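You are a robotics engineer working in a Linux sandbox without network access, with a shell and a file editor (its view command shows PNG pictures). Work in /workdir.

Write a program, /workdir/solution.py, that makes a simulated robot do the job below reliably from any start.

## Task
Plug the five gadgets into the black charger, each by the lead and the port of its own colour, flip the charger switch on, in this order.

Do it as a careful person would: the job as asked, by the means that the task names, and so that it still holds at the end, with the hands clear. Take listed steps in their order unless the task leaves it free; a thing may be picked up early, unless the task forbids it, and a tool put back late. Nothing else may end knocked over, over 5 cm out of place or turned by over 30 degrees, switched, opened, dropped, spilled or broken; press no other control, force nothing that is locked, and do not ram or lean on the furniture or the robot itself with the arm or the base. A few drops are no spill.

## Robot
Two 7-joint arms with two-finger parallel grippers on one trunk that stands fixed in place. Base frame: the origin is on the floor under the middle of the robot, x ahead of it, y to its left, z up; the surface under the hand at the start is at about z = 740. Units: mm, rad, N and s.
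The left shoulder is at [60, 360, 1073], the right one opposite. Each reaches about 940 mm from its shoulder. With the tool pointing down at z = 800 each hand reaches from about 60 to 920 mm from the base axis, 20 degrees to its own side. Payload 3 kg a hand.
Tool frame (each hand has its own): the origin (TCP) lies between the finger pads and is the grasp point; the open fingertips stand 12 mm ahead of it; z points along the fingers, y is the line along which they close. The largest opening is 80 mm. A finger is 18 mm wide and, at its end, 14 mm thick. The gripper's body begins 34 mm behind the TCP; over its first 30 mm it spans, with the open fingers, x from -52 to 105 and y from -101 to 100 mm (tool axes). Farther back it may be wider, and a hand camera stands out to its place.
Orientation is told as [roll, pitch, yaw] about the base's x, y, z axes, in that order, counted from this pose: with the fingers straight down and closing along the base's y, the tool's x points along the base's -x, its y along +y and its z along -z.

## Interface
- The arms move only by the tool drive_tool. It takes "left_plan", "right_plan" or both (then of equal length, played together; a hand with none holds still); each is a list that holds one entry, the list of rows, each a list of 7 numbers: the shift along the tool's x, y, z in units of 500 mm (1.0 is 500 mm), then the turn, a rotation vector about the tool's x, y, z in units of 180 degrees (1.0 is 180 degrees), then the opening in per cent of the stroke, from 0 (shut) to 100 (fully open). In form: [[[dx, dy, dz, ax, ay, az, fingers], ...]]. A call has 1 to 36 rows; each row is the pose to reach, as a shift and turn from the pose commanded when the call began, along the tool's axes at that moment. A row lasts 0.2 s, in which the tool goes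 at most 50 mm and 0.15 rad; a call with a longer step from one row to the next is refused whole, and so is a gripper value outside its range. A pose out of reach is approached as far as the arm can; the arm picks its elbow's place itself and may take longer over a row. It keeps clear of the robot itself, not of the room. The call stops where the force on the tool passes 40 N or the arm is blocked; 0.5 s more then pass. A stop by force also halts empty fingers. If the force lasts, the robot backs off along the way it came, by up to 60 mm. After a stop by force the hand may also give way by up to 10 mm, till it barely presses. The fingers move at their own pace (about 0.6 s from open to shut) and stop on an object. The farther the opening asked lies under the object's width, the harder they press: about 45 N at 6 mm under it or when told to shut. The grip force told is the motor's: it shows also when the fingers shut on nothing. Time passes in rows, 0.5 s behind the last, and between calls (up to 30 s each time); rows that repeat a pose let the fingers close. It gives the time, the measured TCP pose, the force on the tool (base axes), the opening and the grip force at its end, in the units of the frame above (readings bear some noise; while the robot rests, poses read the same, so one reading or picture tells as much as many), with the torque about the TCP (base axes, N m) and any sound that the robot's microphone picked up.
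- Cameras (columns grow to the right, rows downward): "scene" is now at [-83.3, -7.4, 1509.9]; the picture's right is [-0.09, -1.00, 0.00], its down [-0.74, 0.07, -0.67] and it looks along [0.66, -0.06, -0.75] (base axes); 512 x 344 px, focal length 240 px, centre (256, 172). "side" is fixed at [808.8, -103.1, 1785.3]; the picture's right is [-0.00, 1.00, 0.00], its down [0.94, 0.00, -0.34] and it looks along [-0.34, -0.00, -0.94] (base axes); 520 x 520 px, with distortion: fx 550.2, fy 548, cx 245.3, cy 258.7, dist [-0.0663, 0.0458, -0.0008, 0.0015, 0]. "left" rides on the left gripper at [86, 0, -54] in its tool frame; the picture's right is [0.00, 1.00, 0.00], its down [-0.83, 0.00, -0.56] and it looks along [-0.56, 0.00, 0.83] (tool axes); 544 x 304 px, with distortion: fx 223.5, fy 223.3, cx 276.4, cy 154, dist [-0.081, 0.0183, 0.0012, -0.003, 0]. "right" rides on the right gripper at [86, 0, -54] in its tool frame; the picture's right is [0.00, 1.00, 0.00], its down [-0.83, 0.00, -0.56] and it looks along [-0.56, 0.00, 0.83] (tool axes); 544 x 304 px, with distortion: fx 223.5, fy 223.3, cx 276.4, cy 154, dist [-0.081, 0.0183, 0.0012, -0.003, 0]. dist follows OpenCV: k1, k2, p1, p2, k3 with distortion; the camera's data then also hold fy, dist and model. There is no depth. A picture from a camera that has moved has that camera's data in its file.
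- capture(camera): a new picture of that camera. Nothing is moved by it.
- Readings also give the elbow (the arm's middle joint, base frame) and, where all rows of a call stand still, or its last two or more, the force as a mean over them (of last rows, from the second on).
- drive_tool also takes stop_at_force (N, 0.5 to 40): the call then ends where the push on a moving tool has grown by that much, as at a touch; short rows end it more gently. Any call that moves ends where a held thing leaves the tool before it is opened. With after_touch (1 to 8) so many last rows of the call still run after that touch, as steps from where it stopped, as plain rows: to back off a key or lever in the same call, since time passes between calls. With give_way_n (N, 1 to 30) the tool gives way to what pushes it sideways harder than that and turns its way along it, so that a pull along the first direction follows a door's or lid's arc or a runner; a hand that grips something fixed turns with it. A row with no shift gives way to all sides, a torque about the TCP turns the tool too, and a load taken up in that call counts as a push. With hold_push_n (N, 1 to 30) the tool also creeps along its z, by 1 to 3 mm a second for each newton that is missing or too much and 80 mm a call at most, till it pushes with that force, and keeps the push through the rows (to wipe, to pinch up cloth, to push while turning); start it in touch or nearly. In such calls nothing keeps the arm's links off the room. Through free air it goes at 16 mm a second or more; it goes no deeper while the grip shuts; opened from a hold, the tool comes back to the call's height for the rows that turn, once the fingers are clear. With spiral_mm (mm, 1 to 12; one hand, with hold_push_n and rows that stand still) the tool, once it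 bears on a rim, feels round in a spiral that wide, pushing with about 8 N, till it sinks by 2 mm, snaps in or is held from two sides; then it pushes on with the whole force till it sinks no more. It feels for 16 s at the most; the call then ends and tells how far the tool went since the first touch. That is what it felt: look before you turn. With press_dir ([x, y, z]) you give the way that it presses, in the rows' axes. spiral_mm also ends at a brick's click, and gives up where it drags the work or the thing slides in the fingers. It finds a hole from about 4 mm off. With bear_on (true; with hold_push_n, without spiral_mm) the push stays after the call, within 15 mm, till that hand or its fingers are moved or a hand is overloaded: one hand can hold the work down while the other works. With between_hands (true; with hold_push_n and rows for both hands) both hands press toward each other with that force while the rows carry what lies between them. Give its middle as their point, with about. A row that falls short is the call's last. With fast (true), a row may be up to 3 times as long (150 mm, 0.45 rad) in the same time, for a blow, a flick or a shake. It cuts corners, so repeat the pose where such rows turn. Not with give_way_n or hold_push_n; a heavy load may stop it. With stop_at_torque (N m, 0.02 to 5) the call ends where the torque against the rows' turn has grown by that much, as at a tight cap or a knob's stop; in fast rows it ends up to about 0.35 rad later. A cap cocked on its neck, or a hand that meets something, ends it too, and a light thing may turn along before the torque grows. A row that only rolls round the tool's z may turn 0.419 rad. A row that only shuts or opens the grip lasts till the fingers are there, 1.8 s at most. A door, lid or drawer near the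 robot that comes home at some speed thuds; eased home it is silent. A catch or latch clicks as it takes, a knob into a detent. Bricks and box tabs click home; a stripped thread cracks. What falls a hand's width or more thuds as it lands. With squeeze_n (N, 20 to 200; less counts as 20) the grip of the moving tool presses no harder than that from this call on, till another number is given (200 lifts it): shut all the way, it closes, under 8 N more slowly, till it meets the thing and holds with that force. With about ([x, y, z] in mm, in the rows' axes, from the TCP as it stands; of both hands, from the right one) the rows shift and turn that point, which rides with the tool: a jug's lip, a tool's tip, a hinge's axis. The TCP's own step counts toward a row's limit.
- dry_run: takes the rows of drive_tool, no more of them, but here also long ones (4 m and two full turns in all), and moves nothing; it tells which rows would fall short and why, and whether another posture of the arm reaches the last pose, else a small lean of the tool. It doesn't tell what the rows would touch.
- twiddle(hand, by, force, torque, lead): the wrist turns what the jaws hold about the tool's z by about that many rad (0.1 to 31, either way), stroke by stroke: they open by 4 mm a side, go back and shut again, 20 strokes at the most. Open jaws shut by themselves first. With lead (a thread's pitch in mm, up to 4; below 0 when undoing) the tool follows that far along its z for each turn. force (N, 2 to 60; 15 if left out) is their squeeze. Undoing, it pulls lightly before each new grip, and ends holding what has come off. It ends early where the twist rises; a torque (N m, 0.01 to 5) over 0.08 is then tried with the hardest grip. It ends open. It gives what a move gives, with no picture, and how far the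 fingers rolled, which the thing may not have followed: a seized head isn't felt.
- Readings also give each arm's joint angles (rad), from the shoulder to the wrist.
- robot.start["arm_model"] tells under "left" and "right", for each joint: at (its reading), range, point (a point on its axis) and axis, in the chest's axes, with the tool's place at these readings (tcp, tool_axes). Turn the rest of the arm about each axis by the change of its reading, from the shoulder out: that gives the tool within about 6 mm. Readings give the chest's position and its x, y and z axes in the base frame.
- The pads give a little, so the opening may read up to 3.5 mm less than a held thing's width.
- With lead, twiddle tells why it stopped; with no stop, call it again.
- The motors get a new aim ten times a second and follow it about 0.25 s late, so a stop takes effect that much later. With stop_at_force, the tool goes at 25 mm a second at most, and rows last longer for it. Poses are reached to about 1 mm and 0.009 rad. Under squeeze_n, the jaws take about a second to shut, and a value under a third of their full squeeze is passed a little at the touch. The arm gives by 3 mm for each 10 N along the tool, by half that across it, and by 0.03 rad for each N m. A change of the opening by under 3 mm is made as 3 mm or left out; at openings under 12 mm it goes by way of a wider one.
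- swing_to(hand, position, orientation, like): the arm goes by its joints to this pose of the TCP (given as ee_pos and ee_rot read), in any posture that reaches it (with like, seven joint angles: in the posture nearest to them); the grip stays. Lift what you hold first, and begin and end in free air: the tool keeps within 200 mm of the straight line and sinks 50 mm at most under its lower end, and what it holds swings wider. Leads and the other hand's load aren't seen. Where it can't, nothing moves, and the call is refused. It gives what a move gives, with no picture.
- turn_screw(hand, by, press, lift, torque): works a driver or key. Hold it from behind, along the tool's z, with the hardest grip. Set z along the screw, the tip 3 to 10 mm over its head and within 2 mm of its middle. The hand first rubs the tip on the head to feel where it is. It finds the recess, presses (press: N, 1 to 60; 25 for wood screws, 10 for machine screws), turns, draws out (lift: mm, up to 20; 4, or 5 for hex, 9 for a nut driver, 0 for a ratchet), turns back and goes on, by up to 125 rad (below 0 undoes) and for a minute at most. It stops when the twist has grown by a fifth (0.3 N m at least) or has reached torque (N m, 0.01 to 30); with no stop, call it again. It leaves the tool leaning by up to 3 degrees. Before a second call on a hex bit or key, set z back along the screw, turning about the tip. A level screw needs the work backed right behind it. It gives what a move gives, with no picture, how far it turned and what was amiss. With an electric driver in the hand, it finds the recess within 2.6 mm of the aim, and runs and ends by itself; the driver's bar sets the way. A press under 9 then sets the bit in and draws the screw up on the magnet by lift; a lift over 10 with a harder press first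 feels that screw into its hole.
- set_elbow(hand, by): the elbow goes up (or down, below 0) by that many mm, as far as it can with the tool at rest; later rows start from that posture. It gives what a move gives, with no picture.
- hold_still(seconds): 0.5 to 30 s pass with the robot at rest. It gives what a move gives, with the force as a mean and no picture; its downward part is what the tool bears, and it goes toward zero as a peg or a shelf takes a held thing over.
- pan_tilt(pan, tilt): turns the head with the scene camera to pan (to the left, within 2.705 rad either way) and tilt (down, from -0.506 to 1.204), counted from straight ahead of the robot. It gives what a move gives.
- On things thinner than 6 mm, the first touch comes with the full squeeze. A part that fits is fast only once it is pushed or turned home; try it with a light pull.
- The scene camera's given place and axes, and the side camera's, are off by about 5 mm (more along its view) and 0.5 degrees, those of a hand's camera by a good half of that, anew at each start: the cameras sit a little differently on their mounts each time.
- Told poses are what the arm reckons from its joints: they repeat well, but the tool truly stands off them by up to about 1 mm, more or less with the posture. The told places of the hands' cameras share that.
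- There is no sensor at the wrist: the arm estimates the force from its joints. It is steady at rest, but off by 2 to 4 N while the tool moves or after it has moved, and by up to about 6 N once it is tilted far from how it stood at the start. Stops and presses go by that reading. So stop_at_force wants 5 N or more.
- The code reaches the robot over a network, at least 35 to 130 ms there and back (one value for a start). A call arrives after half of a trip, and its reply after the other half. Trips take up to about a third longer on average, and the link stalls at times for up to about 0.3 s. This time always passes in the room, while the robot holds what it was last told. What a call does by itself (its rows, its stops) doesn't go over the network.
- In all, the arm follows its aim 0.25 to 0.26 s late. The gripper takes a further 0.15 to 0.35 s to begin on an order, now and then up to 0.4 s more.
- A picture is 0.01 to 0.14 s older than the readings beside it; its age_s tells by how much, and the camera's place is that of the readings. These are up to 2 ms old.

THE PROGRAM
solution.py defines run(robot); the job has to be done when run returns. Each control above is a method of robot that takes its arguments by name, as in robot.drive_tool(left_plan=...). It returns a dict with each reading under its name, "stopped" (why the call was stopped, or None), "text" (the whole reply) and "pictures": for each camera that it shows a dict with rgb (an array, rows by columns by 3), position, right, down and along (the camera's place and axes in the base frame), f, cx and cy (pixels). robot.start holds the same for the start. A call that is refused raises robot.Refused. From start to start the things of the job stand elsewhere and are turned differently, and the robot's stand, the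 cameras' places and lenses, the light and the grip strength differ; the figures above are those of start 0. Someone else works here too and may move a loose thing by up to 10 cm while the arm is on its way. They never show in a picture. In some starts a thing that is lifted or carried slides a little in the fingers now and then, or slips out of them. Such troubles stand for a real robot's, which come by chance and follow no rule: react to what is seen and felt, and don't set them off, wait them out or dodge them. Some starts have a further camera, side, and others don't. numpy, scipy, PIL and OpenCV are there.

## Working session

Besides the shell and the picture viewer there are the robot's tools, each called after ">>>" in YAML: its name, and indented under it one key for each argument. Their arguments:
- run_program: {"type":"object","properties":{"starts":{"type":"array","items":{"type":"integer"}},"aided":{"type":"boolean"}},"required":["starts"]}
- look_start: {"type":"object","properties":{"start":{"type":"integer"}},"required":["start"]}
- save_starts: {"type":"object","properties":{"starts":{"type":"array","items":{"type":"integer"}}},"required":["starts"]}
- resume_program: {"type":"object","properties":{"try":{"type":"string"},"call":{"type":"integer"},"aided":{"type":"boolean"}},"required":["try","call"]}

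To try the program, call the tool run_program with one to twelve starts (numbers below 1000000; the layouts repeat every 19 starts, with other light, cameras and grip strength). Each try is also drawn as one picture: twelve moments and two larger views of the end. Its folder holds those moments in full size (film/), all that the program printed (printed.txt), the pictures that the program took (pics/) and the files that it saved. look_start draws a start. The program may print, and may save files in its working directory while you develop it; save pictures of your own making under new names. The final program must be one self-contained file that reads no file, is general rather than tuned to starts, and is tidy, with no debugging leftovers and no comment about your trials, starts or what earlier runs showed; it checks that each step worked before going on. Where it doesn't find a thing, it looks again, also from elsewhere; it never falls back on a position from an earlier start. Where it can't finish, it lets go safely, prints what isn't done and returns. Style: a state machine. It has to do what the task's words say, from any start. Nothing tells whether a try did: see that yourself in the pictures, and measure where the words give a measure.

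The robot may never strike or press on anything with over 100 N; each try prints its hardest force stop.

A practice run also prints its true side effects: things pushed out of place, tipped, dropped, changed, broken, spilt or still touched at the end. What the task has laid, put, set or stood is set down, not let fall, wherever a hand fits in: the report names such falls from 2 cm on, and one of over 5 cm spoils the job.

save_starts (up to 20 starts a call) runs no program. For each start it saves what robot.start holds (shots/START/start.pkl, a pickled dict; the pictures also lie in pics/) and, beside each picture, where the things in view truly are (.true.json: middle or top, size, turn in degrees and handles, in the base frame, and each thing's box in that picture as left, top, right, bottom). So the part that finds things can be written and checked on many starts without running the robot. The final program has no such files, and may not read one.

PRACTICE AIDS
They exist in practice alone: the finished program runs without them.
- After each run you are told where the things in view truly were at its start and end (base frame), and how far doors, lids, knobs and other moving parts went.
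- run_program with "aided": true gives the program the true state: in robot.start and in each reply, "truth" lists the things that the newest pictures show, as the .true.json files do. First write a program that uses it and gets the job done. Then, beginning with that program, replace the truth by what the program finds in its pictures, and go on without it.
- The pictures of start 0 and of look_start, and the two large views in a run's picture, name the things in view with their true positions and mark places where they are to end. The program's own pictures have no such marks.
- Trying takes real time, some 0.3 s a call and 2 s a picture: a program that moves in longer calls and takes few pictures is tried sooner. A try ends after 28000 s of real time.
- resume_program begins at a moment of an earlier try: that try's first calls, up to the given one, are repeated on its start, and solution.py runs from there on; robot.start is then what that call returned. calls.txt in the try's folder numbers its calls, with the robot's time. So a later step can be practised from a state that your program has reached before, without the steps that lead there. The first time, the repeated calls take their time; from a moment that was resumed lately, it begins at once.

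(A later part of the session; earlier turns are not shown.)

View /workdir/v/a.png

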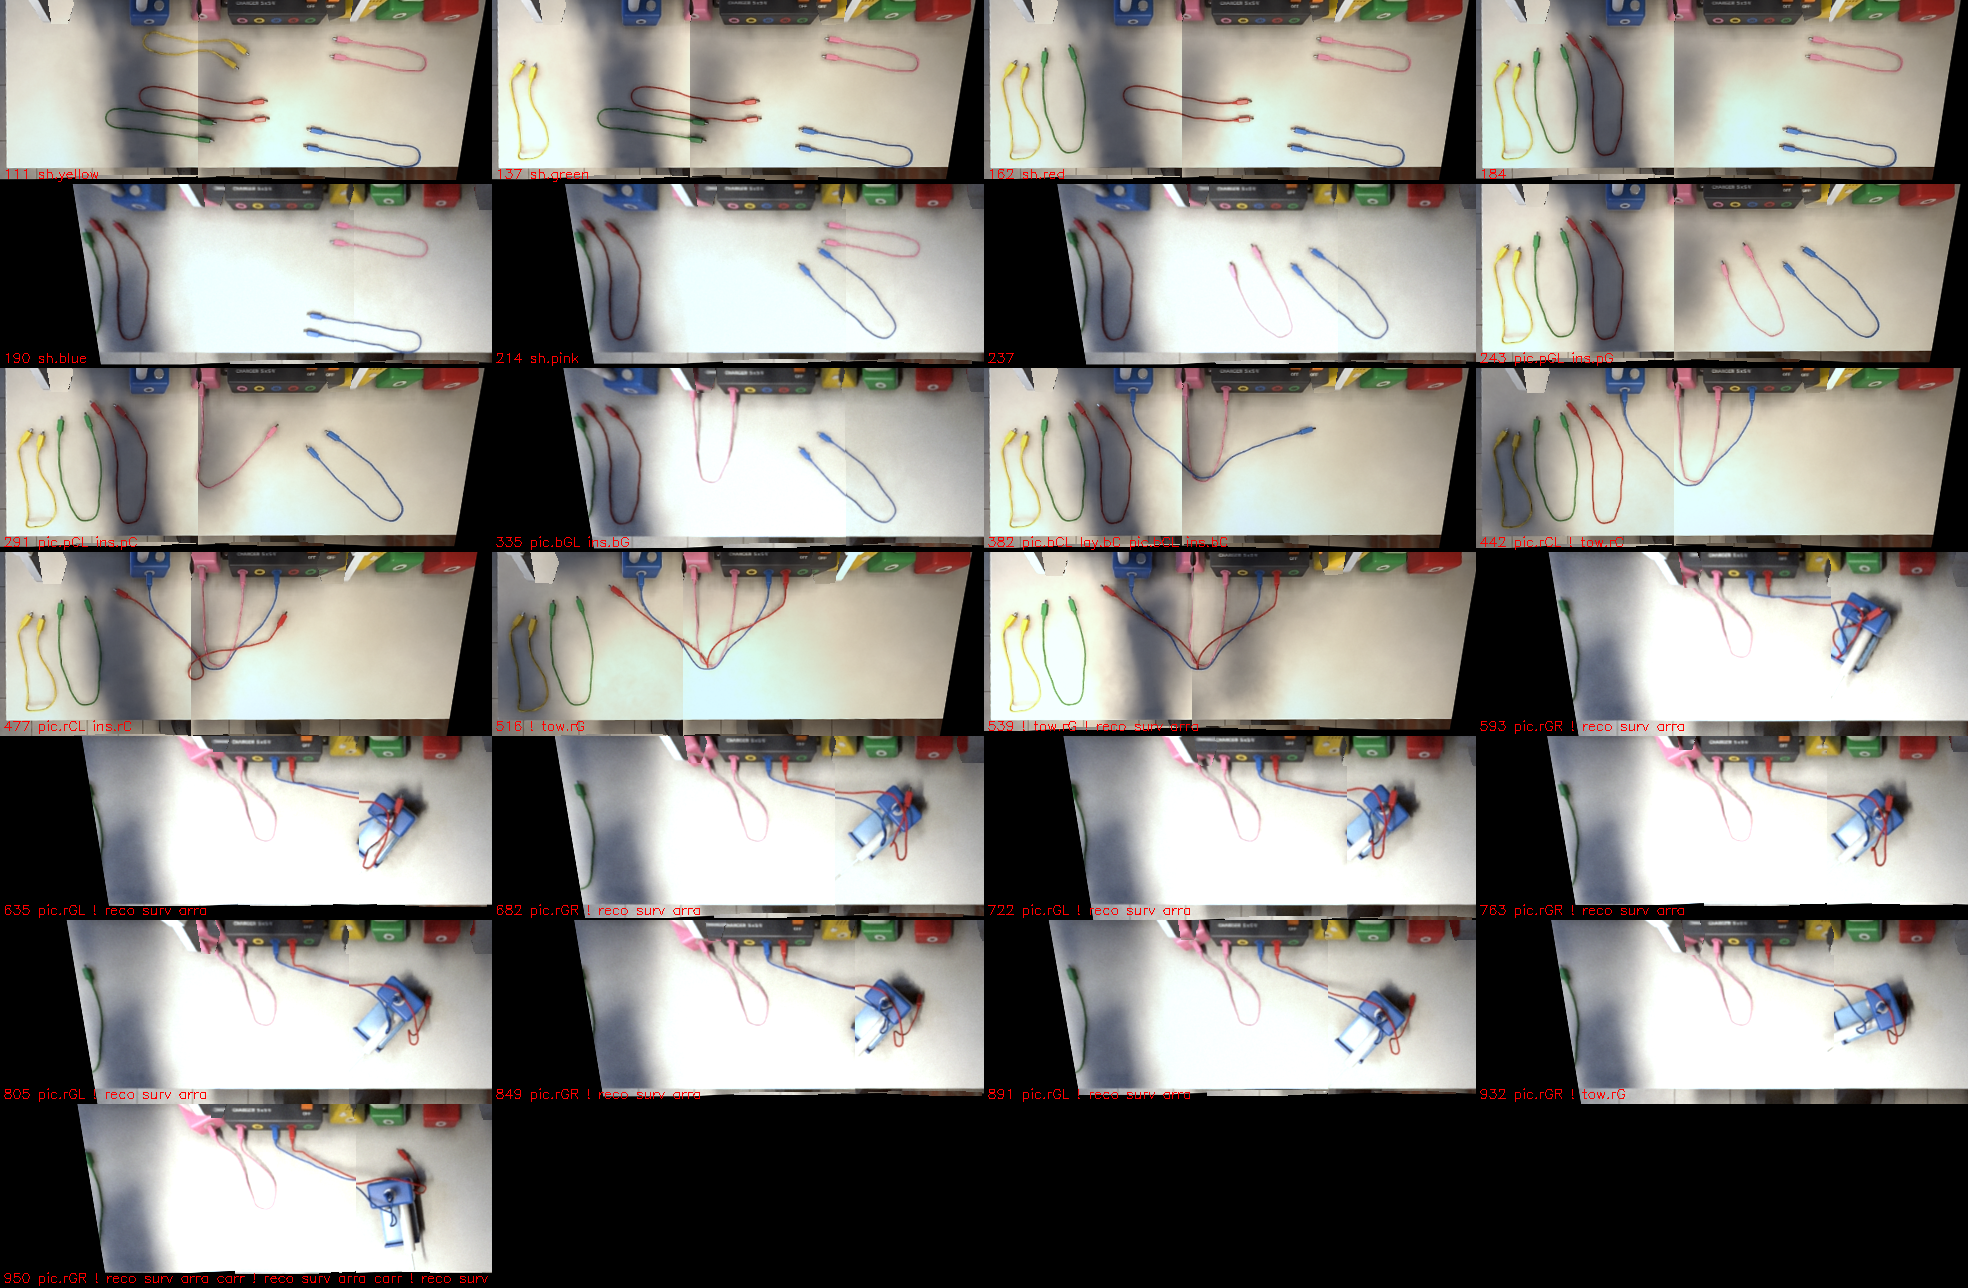

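```bash
cd /workdir && cat src/i_job.py
```

```text
# --------------------------------------------------------------------------- the job

class Trouble(Exception):
    """A step didn't work; the hand lets go and the room is looked at anew."""


class Job:
    """The state machine. Each state does its step, checks it, and returns the next state."""
    MAX_STEPS, MAX_SETBACKS = 400, 30

    def __init__(self, robot):
        self.robot, self.room, self.sounds = robot, Room(), Counter()
        self.arms = [Arm(robot, hand, self.sounds) for hand in HANDS]
        self.plan = Planner(self.room, self.arms)
        self.setbacks, self.times_laid = Counter(), Counter()
        self.unsorted, self.homes = [-1, 1], {}
        self.subject = None
        self.resting_height = None
        self.switched_on = False

    def run(self):
        state = self.survey
        for _ in range(self.MAX_STEPS):
            try:
                state = state()
            except (Trouble, self.robot.Refused) as trouble:
                state = self.setback(self.subject, trouble, self.recover)
            if state is None or sum(self.setbacks.values()) > self.MAX_SETBACKS:
                break
        self.finish()

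    def setback(self, subject, what, state):
        print(what)
        self.setbacks[subject] += 1
        return state

    # ---- moving about

    def move(self, *poses, **options):
        """Follow a path; gently if what the hand holds could catch on a lead that is plugged in."""
        if self.resting_height is not None and self.room.plugged:
            options.setdefault("stop_at_force", 20)
        if not self.arm.move(*poses, **options):
            raise Trouble(f"The {self.arm.hand} hand was stopped on its way.")

    def go(self, *goals, opening=None, step=45.0):
        """Take the working arm on a free path to the first of the poses that it can reach. The
        tool only leans out beyond the line of the forearm with the elbow aside, for then the
        wrist can turn over."""
        arm = self.arm
        if not goals:
            raise Trouble("There is no room for the hand.")
        if arm.bend(goals[0]) < 6 and arm.elbow_aside < 130:
            arm.raise_elbow(-60)
        for halfway, by in ((False, 0), (False, -80), (False, 300), (True, 300), (False, -80)):
            if halfway:
                yaw = (arm.aim.yaw + arm.wound(goals[0]).yaw) / 2
                self.travel([Pose.at(arm.aim.position + [ahead, 0, 60], yaw) for ahead in (0, 70, -70)],
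                            opening, step)
            if by:
                arm.raise_elbow(by)
            if self.travel(goals, opening, step):
                return
        raise Trouble(f"The {arm.hand} hand has no free path.")

    def travel(self, goals, opening, step):
        arm = self.arm
        for goal in goals:
            for path in self.plan.routes(arm, goal, arm.opening if opening is None else opening):
                if arm.reaches(*path):
                    self.move(*path, opening=opening, step=step, rest=1)
                    arm.reckon()
                    return True
        return False

    def look_from(self, *poses, **options):
        self.go(*poses, **options)
        return self.arm.look()

    def park(self):
        """Take the working arm up and out to its side, in the plain posture. With the wrist turned
        over it only gets up by leaning more, and close to the trunk it may only get free by a swing."""
        arm = self.arm
        pose = Pose(590, arm.side * 500, 1080)
        if np.linalg.norm(arm.aim.position - pose.position) > 10:
            high = [replace(arm.aim, x=arm.aim.x - back, lean=arm.aim.lean + lean).at_least(1070)
                    for lean in (0, 25, 45) for back in (0, 70, 140)]
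            try:
                self.go(pose, *high, opening=80)
            except Trouble:
                if arm.aim.x > 430:
                    raise
                arm.swing_to(Pose(430, arm.side * 300, 1080))
        if np.linalg.norm(arm.aim.position - pose.position) > 10 or arm.contortion > 0.6:
            arm.swing_to(pose)

    def work_with(self, arm):
        if arm is not self.arm or arm.contortion > 1.15:
            self.park()
            self.arm = arm

    def let_go(self):
        """Set down whatever the hand holds, open it and draw it back."""
        arm = self.arm
        if self.resting_height is not None and arm.width > 0.5:
            arm.move(replace(arm.aim, z=self.resting_height), step=4, stop_at_force=10)
        self.resting_height = None
        if arm.opening == 0:
            arm.grip(PLUG_OPENING if arm.width < 20 else 80)
        arm.move(arm.aim.moved(-45 * arm.aim.rotation[:, 2]), step=15)

    # ---- states: finding things

    def survey(self):
        """Find the charger and the gadgets, each time from somewhat different places."""
        room, views, self.subject = self.room, [], "survey"
        shift = min(self.setbacks["survey"], 1) * 50 * heading(137 * self.setbacks["survey"])
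        for arm in (self.arm, *self.arms):
            self.arm = arm
            self.park()
        for arm in self.arms:
            self.work_with(arm)
            poses = (Pose(560, arm.side * 380, 1010), Pose(700, arm.side * 260, 1030, 0, -15),
                     Pose(560, arm.side * 250, 1030, 0, -35), Pose(580, arm.side * 30, 1010))
            own = [self.look_from(pose.moved(shift * [0.4, 1, 0]), pose, opening=80) for pose in poses]
            if not (arm.camera.mount.any() or calibrate(own)):
                return self.setback("survey", "The fingers don't show clearly.", self.survey)
            views += own[1:]
        room.charger = room.charger or find_charger(views, room.table)
        if room.charger is None:
            return self.setback("survey", "The charger isn't found.", self.survey)
        if missing := [colour for colour in room.find_gadgets(views) if not room.has_plug(colour)]:
            return self.setback("survey", f"Gadgets not found: {', '.join(missing)}.", self.survey)
        return self.arrange

    def recover(self):
        self.let_go()
        return self.survey

    def sight_gadget(self, colour):
        """Look at a gadget from close by."""
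        view = self.look_from(*self.plan.gadget_sights(self.arm, colour), opening=80)
        if self.room.fit_gadget([view], colour, self.room.gadgets[colour]) < 0.4:
            raise Trouble(f"The {colour} gadget isn't where it was.")

    # ---- states: backing the gadgets

    def unbacked(self):
        """The gadgets that don't stand in their slots. One with its plug in is left alone, unless
        it keeps the hands from a port."""
        room, plan, slots = self.room, self.plan, self.plan.slots()

        def in_place(colour):
            gap, v, turn = room.stance(colour)
            if room.has_plug(colour):
                return (gap < 15 and abs(turn) < 10 or self.setbacks[colour, "arrange"]
                        or all(map(plan.takers, set(PORTS) - room.plugged)))
            return room.is_backed(colour) and abs(v - slots[colour]) < 8

        return [colour for colour in COLOURS if not in_place(colour)]

    def arrange(self):
        """Choose the next gadget to back against the batten, and the way to do it."""
        room, plan, slots = self.room, self.plan, self.plan.slots()
        todo = [(colour, arm) for colour in self.unbacked()
                for arm in plan.nearer_first(room.gadgets[colour].origin)]
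        if not todo:
            return self.choose if room.sockets else self.identify
        pushes = [(self.setbacks[colour, "push"], push[1] > 0,
                   arm is not plan.nearer_first(room.gadgets[colour].origin)[0],
                   arm is not self.arm, push[1] - room.stance(colour)[0], colour, arm)
                  for colour, arm in todo if self.setbacks[colour, "push"] % 3 < 2
                  and (push := plan.push(arm, colour, slots[colour]))]
        if pushes:
            return partial(self.push, *min(pushes, key=lambda push: push[:5])[5:])
        for colour, arm in sorted(todo, key=lambda job: (room.stance(job[0])[0] < -8,
                                                         -abs(plan.drift(job[0])[0] - slots[job[0]]))):
            if any(plan.carry(arm, colour, goal) for goal in plan.stages(colour, slots[colour])):
                return partial(self.carry, colour, arm)
        colour = todo[0][0]
        return self.setback((colour, "arrange"), f"The {colour} gadget can't be brought to the batten.",
                            self.survey)

    def push(self, colour, arm):
        """Push a gadget back with the fingertips, which also turns it square."""
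        room, self.subject = self.room, (colour, "push")
        self.work_with(arm)
        self.sight_gadget(colour)
        push = self.plan.push(arm, colour, self.plan.slots()[colour])
        if push is None or colour not in self.unbacked():
            return self.arrange
        (above, start, *path), left = push
        forward, gap = heading(path[-1].yaw), room.stance(colour)[0]
        self.go(above, opening=PUSH_OPENING)
        self.move(start, step=15)
        arm.move(*path, step=4, stop_at_force=12)
        felt = (not left and (arm.measured.position - path[-1].position) @ forward > -9
                and arm.press(path[-1], forward, lead=3.5, limit=10) < 10)
        here = arm.measured
        room.gadgets[colour] = Frame(here.x, here.y, room.table, here.yaw).shifted(PUSH_TIP)
        self.move(arm.aim.moved(-15 * forward), arm.aim.moved(40 * UP - 35 * forward), step=15)
        self.sight_gadget(colour)
        if felt and room.stance(colour)[0] < 9 and abs(room.stance(colour)[2]) < 5:
            room.backed[colour] = room.gadgets[colour]
        elif room.stance(colour)[0] > gap - 6:
            return self.setback(self.subject, f"The {colour} gadget didn't slide.", self.arrange)
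        return self.arrange

    def carry(self, colour, arm):
        """Lift a gadget a little and set it down in or nearer to its slot. If it meets anything,
        put it back."""
        plan, self.subject = self.plan, (colour, "carry")
        self.work_with(arm)
        self.sight_gadget(colour)
        goal, poses = next(((goal, poses) for goal in plan.stages(colour, plan.slots()[colour])
                            if (poses := plan.carry(arm, colour, goal))), (None, None))
        if poses is None:
            return self.arrange
        above, grip, *path, end = poses
        self.go(above, opening=80)
        self.move(grip, step=5, stop_at_force=10)
        arm.grip(0)
        if abs(arm.width - GADGETS[colour].hold_width) > 8:
            raise Trouble(f"The fingers didn't get the {colour} gadget.")
        self.resting_height = grip.z
        self.move(path[0], step=8)
        if not (arm.move(*path[1:], step=8, stop_at_force=12) and self.set_down(end)):
            if arm.width < 2:
                raise Trouble(f"The {colour} gadget slipped from the fingers.")
            way = path[:1] + between(path, 8, 3)
            done = np.argmin([np.linalg.norm(pose.position - arm.aim.position) for pose in way])
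            self.move(*way[done::-1], step=8)
            self.set_down(grip)
            self.setback(self.subject, f"The {colour} gadget met something on its way.", None)
        self.room.gadgets[colour] = replace(plan.held(colour, arm.aim, goal.yaw - end.yaw),
                                            z=self.room.table)
        self.resting_height = None
        arm.grip(80)
        self.move(arm.aim.moved(45 * UP), step=15)
        self.setbacks[colour, "push"] += -self.setbacks[colour, "push"] % 3
        self.sight_gadget(colour)
        return self.arrange

    def set_down(self, pose):
        """Lower what the hand holds till it touches. False if that is well above the table."""
        self.arm.move(pose.moved(-2 * UP), step=3, stop_at_force=9)
        return self.arm.measured.z < pose.z + 18

    def identify(self):
        """Look at the charger from the front to learn the colour of each port."""
        charger, self.subject = self.room.charger, "rings"
        point = [-70, 0, 130] + min(self.setbacks["rings"], 1) * 25 * heading(137 * self.setbacks["rings"])
        poses = [Pose.at(charger.to_base(point + [u, 0, 0]), charger.yaw, 15) for u in (0, -30)]
        if not self.room.read_rings(self.look_from(*poses, opening=80)):
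            return self.setback("rings", "The colours of the charger's ports don't show.", self.identify)
        return self.choose

    # ---- states: sorting the leads

    def overview(self):
        """Chart the leads on the working hand's side, after a setback from other places, and see
        that the gadgets there haven't moved."""
        room, side, setbacks = self.room, self.arm.side, sum(self.setbacks.values())
        poses = [Pose.at(room.charger.to_base([-105, side * v, 290])
                         + min(setbacks, 1) * 25 * heading(137 * setbacks), 0, -27) for v in (340, 30)]
        poses.sort(key=lambda pose: abs(pose.y - self.arm.aim.y))
        views = [self.look_from(*[pose.moved([-k, k * side, 0]) for k in (0, 25, 50, 80)], opening=80)
                 for pose in poses]
        if not all(room.still_there(views, colour) for colour in COLOURS
                   if room.in_sight(views, colour) and not room.has_plug(colour)):
            raise Trouble("A gadget isn't where it was.")
        room.chart_leads(views, afresh=True)
        return views

    def sort(self):
        """Choose the next lead to lay in a lane, the uppermost first. Waiting there, it is clear
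        of the others and won't come under a lead that is plugged in before it."""
        room, side, self.subject = self.room, self.unsorted[0], "leads"
        self.work_with(self.arms[side > 0])
        views = self.overview()
        if self.unbacked():
            return self.arrange
        row, tries = [colour for colour in COLOURS if GADGETS[colour].side == side], self.times_laid
        todo = [colour for colour in row if tries[colour] < 6 and not (
            colour in room.queue and room.in_lane(colour, 70 + 20 * tries[colour]))]
        if not todo:
            for colour in row:
                room.enqueue(colour)
            self.unsorted.remove(side)
            return self.choose
        colour = min(todo, key=lambda colour: room.chart.buried(colour) + 100 * room.lane_clutter(colour)
                     + 10 * tries[colour])
        return partial(self.shelve, colour, room.loose_plugs(views, colour))

    def shelve(self, colour, plugs):
        """Lift a lead by its bend and lay it in its lane. Where the bend can't be taken, first
        draw one end aside."""
        plan, port, self.subject = self.plan, self.next_port(colour), (colour, "lane")
        self.times_laid[colour] += 1
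        if plugs and self.hoist(partial(plan.lane_hoists, colour=colour,
                                        plugs=[plug.origin for plug in plugs])):
< truncated lines 306-307 >
...          return self.sort
        for plug in sorted(plugs, key=lambda plug: plug.x + 100 * (not plan.lies_free(plug))):
            if any(plan.loose_grasps(self.arm, plug)) and plan.plug_sights(self.arm, plug):
                return partial(self.pick, port, plug, self.arm)
        return partial(self.tow, port, plugs[0] if plugs else None)

    def hoist(self, ways):
        """Move a lead by its cord, in the first of the planned ways that an arm can follow after
        a closer look. False if there is none, or the fingers miss the cord. They let it go just
        over the table and open wide, so that it doesn't stay hooked on one of them."""
        arms = sorted(self.arms, key=lambda arm: arm is not self.arm)
        arm, (_, spot, _) = next(((arm, way) for arm in arms for way in ways(arm)), (None, [None] * 3))
        if arm is None:
            return False
        self.work_with(arm)
        self.sight_table(spot)
        for grasp, spot, path in itertools.islice(ways(arm), 8):
            if arm.reaches(arm.wound(grasp.pose(spot)), *path):
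                held = self.pinch(grasp, spot) < 2 and 0.5 < arm.width < 6
                if held:
                    self.move(*path[:4], step=22, rest=4)
                    self.move(*path[4:], step=15)
                    arm.grip(80)
                    self.resting_height = None
                self.let_go()
                return held
        return False

    # ---- states: plugging in

    def next_port(self, colour):
        return next((port for port in PORTS
                     if port.colour == colour and port not in self.room.plugged), None)

    def choose(self):
        """Look over the table and choose the next plug. A lead is finished before the next is
        begun, unless it gives much trouble."""
        room, plan, self.subject = self.room, self.plan, "leads"
        ports = [port for port in map(self.next_port, room.queue) if port]
        if self.unsorted:
            return self.sort
        if self.one_is_loose():
            return self.inspect
        if not ports:
            return self.switch
        port = min(ports, key=lambda port: self.setbacks[port.colour] // 7)
        colour = port.colour
        if not room.anchors(colour):
            self.work_with(plan.nearer_first(room.lane(colour).shifted(HALF_LEAD[colour]).origin)[0])
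        for arm in sorted(self.arms, key=lambda arm: arm is not self.arm):
            self.work_with(arm)
            if plugs := room.loose_plugs(self.overview(), colour):
                break
        if self.unbacked():
            return self.arrange
        if not plugs:
            return self.setback(colour, f"No {colour} plug shows.", partial(self.tow, port, None))
        options = []
        for plug in plugs:
            cost = 45 * (not plan.lies_free(plug)) + 3 * plug.shifted(-80).distance(room.frame(port))
            for arm in filter(partial(plan.plug_sights, plug=plug), plan.nearer_first(plug.origin)):
                cost_of_arm = 90 * self.setbacks[port, arm] + 20 * (arm is not self.arm)
                if plan.firm_grasp(arm, plug, port):
                    options.append((cost + cost_of_arm, plug, arm))
                elif any(plan.can_take(arm, grasp, plug) for grasp in ANY_GRASPS):
                    options.append((cost + cost_of_arm + 60, plug, arm))
            options.append((cost + 1000, plug, None))
        _, plug, arm = min(options, key=lambda option: option[0])
        if arm is None:
            return self.setback(colour, f"A {colour} plug is hard to get at.",
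                                partial(self.tow, port, plug))
        return partial(self.pick, port, plug, arm)

    def sight_table(self, frame, again=False):
        """Look at a place on the table from close by; if again, then from elsewhere."""
        poses = self.plan.plug_sights(self.arm, frame)
        view = self.look_from(*poses[len(poses) // 4:] * again, *poses, opening=PLUG_OPENING)
        self.room.chart_leads([view])
        return view

    def pinch(self, grasp, frame):
        """Feel for the table and shut the fingers just over it. Returns how much higher than
        expected they came down; if that is on something thick, they stay open."""
        arm = self.arm
        self.go(grasp.pose(frame).moved(50 * UP))
        pose = arm.wound(grasp.pose(frame))
        floor = pose.z - grasp.lift
        self.move(replace(pose, z=floor + 15), step=15)
        arm.move(replace(pose, z=floor - 2.5), step=1.5, rest=2, stop_at_force=10)
        high = arm.measured.z - floor
        if high < 7.5:
            self.resting_height = floor + (high + 0.7 if high > 2.5 else high + grasp.lift)
            arm.move(replace(pose, z=self.resting_height), step=5)
            arm.grip(0)
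        return high

    def tow(self, port, plug):
        """Bring a plug that doesn't show, or that the fingers can't get at, into the open by its
        cord."""
        self.subject = colour = port.colour
        turn = max(self.setbacks[colour] - 1, 0)
        end = plug.origin if plug else self.plan.hiding_place(colour, turn)
        if end is not None:
            self.hoist(partial(self.plan.end_hoists, port=port, end=end, turn=turn))
        return self.choose

    def pick(self, port, plug, arm):
        """Take up a plug: for its port if it lies free and this hand gets there, else to lay it
        down where that is so."""
        plan, colour, self.subject = self.plan, port.colour, (port, arm)
        self.work_with(arm)
        for again in (False, True):
            if found := self.room.plugs_in(self.sight_table(plug, again), colour, plug.origin, 60):
                break
        else:
            return self.setback(colour, f"The {colour} plug isn't where it was.", self.choose)
        plug = min((frame for _, frame in found), key=plug.distance)
        firm = not self.unsorted and plan.lies_free(plug) and plan.firm_grasp(arm, plug, port)
        grasps = itertools.chain([firm] if firm else [], plan.loose_grasps(arm, plug))
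        grasp = next((grasp for grasp in itertools.islice(grasps, 8)
                      if arm.reaches(arm.wound(grasp.pose(plug)))), None)
        if grasp is None:
            return self.setback(colour, f"The fingers have no room at the {colour} plug.",
                                partial(self.tow, port, plug))
        high = self.pinch(grasp, plug)
        if not 8 < arm.width < 13:
            self.let_go()
            return self.setback(colour, f"The fingers didn't get the {colour} plug alone.",
                                partial(self.tow, port, plug))
        self.move(arm.aim.moved(45 * UP), step=15)
        if grasp is firm and high < 2 and 10 < arm.width < 12:
            return partial(self.insert, port, grasp)
        return partial(self.lay, port, plug, grasp)

    def lay(self, port, plug, grasp):
        """Lay the held plug on a clear place, with its lead trailing behind it."""
        arm, plan = self.arm, self.plan
        place = plan.resting_place(arm, grasp, plug, port)
        if place is None:
            self.let_go()
            return self.setback(port.colour, f"There is no place to lay the {port.colour} plug.",
                                partial(self.tow, port, plug))
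        self.go(grasp.pose(place.shifted(-LAYING_RUN)).moved(35 * UP), step=25)
        self.move(arm.wound(grasp.pose(place)).moved(12 * UP), step=15)
        self.let_go()
        if self.unsorted:
            return self.sort
        self.times_laid[port] += 1
        if self.times_laid[port] % 3 == 0:
            return self.setback(port.colour, f"The {port.colour} plug won't lie free.",
                                partial(self.tow, port, place))
        taker = min(plan.nearer_first(self.room.frame(port).origin), key=lambda taker: (
            not plan.firm_grasp(taker, place, port), self.setbacks[port, taker]))
        return partial(self.pick, port, place, taker)

    def sight_port(self, port, lean):
        """The frame of a port, from its ring as the hand with the plug sees it, or None."""
        room, frame, views = self.room, self.room.frame(port), []
        places = SOCKETS - room.sockets[port.colour] if port.on_charger else [0]
        for point in PORT_SIGHTS:
            views.append(self.look_from(Pose.at(frame.to_base(point), frame.yaw, lean), step=25))
            if not port.on_charger and len(views) == 1:
                seen = room.fit_gadget(views, port.colour, frame) > 0.3
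                if not (seen and room.is_backed(port.colour)):
                    return None
                frame = replace(room.frame(port), yaw=room.charger.yaw)
            if fit := fit_rings(views, frame, places, port.on_charger, (2, 3, 1, 0.01)):
                return fit
        return None

    def push_home(self, line):
        """Push the held plug ever harder along a line. True once it is heard to snap in."""
        arm, forward, snaps = self.arm, heading(line.yaw), self.sounds["snap"]
        for lead in (3.5, 6, 8.5, 10, 11.5):
            depth = arm.press(line, forward, lead, limit=7)
            if self.sounds["snap"] > snaps or -arm.force @ forward > 31 or depth >= 7:
                break
        arm.move(line.moved((depth + 0.5) * forward), step=2)
        return self.sounds["snap"] > snaps

    def insert(self, port, grasp):
        """Put the held plug into its port, push it home, and see that it stays there."""
        arm, room = self.arm, self.room
        frame = self.sight_port(port, grasp.lean)
        if frame is None:
            self.go(grasp.pose(room.frame(port).shifted(-150)).moved(45 * UP), step=25)
            raise Trouble(f"The ring of {port} isn't where it was.")
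        forward, side = heading(frame.yaw), heading(frame.yaw + 90)
        home = arm.wound(grasp.pose(seat_in(frame)))
        for left, up in ((0, 0), (0, 2.5), (0, -2.5), (2.5, 0), (-2.5, 0)):
            line = home.moved(left * side + up * UP)
            self.move(line.moved(-(PIN + 6) * forward), step=10, rest=1)
            arm.reckon()
            self.move(line.moved(-(PIN + 1) * forward), step=2)
            if self.push_home(line):
                break
        else:
            self.move(home.moved(-40 * forward), home.moved(-70 * forward + 20 * UP), step=10)
            return self.setback(port.colour, f"The plug doesn't go into {port}.",
                                partial(self.lay, port, room.frame(port).shifted(-100), grasp))
        self.resting_height = None
        room.plugged.add(port)
        self.homes[port] = arm, arm.aim
        self.let_go()
        self.check_port(port)
        return self.choose

    def check_port(self, port):
        """See whether a plug is in its port, from further places if need be."""
        shares = []
        for v in (25, -25, 0):
            if v < 0 and not port.on_charger:
                self.sight_gadget(port.colour)
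            frame = self.room.frame(port)
            poses = [Pose.at(frame.to_base([u, v, z]), frame.yaw, lean)
                     for u, z, lean in ((-50, 130, 0), (-60, 190, 0), (-80, 130, 15), (-90, 250, 0))]
            view = self.look_from(*self.plan.fitting(self.arm, poses, PLUG_OPENING), opening=PLUG_OPENING)
            if (share := self.room.plug_share(view, port)) is not None:
                shares.append(share)
                if share > 0.6:
                    return
        if shares:
            self.room.plugged.discard(port)
            self.setback(port.colour, f"There is no plug in {port}.", None)

    def one_is_loose(self):
        """Whether the sounds tell of fewer plugs that are fast than are taken to be in."""
        return self.sounds["snap"] - self.sounds["pop"] < len(self.room.plugged)

    def inspect(self):
        """Look for the plug that was heard to pop out."""
        room, self.subject = self.room, "ports"
        for port in reversed(self.homes):
            if port in room.plugged and self.one_is_loose():
                self.work_with(self.plan.nearer_first(room.frame(port).origin)[0])
                self.check_port(port)
        return self.reseat

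    def reseat(self):
        """Push the plugs home again, the latest first, till the loose one snaps in."""
        self.subject = "ports"
        for port, (arm, home) in reversed(self.homes.items()):
            if port in self.room.plugged and self.one_is_loose():
                self.work_with(arm)
                self.go(home.moved(-45 * home.rotation[:, 2]), opening=PLUG_OPENING)
                if arm.move(home.moved(-3 * heading(home.yaw)), step=4, stop_at_force=10):
                    arm.grip(0)
                    self.push_home(home)
                self.let_go()
        if self.one_is_loose():
            self.sounds["pop"] -= 1
            return self.setback("ports", "No loose plug is found.", self.choose)
        return self.choose

    # ---- states: switching on

    def switch(self):
        """Press the switch's far end ever harder till it clicks, and then on to its stop; after a
        setback, in another way."""
        presses, self.subject = self.plan.switch_presses(), "switch"
        if not presses:
            raise Trouble("There is no room for the hand at the switch.")
        arm, pose = presses[self.setbacks["switch"] % len(presses)]
        self.work_with(arm)
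        self.go(pose.moved(30 * UP), opening=0)
        pose, clicks = arm.wound(pose), self.sounds["click"]
        self.move(pose.moved(4 * UP), step=8)
        for lead in (3, 6, 8.5, 10.5, 12):
            clicked = self.sounds["click"] > clicks
            arm.press(pose, -UP, lead, limit=9)
            if clicked or arm.force[2] > 32:
                break
        self.move(pose.moved(30 * UP), step=10)
        return self.confirm

    def confirm(self):
        """See that the charger's lamp is lit."""
        charger = self.room.charger
        poses = [Pose.at(charger.to_base([u, -40, z]), charger.yaw, lean)
                 for u, z, lean in ((-20, 230, 0), (-60, 130, 10), (-70, 230, 10))]
        self.switched_on = any(self.room.lamp_lit(self.look_from(*poses[first:], opening=80))
                               for first in (0, 1))
        if not self.switched_on:
            return self.setback("switch", "The charger's lamp isn't lit.", self.switch)
        return self.inspect if self.one_is_loose() else None

    def finish(self):
        """Let go, take the hands away and tell what isn't done."""
        try:
            if self.resting_height is not None:
                self.let_go()
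            self.park()
        except (Trouble, self.robot.Refused) as trouble:
            print(trouble)
        undone = [f"{port} has no plug in it" for port in PORTS if port not in self.room.plugged]
        undone += ["the charger isn't switched on"] * (not self.switched_on)
        print("Not done: " + "; ".join(undone) + "." if undone else "All is plugged in and on.")


def run(robot):
    Job(robot).run()
```

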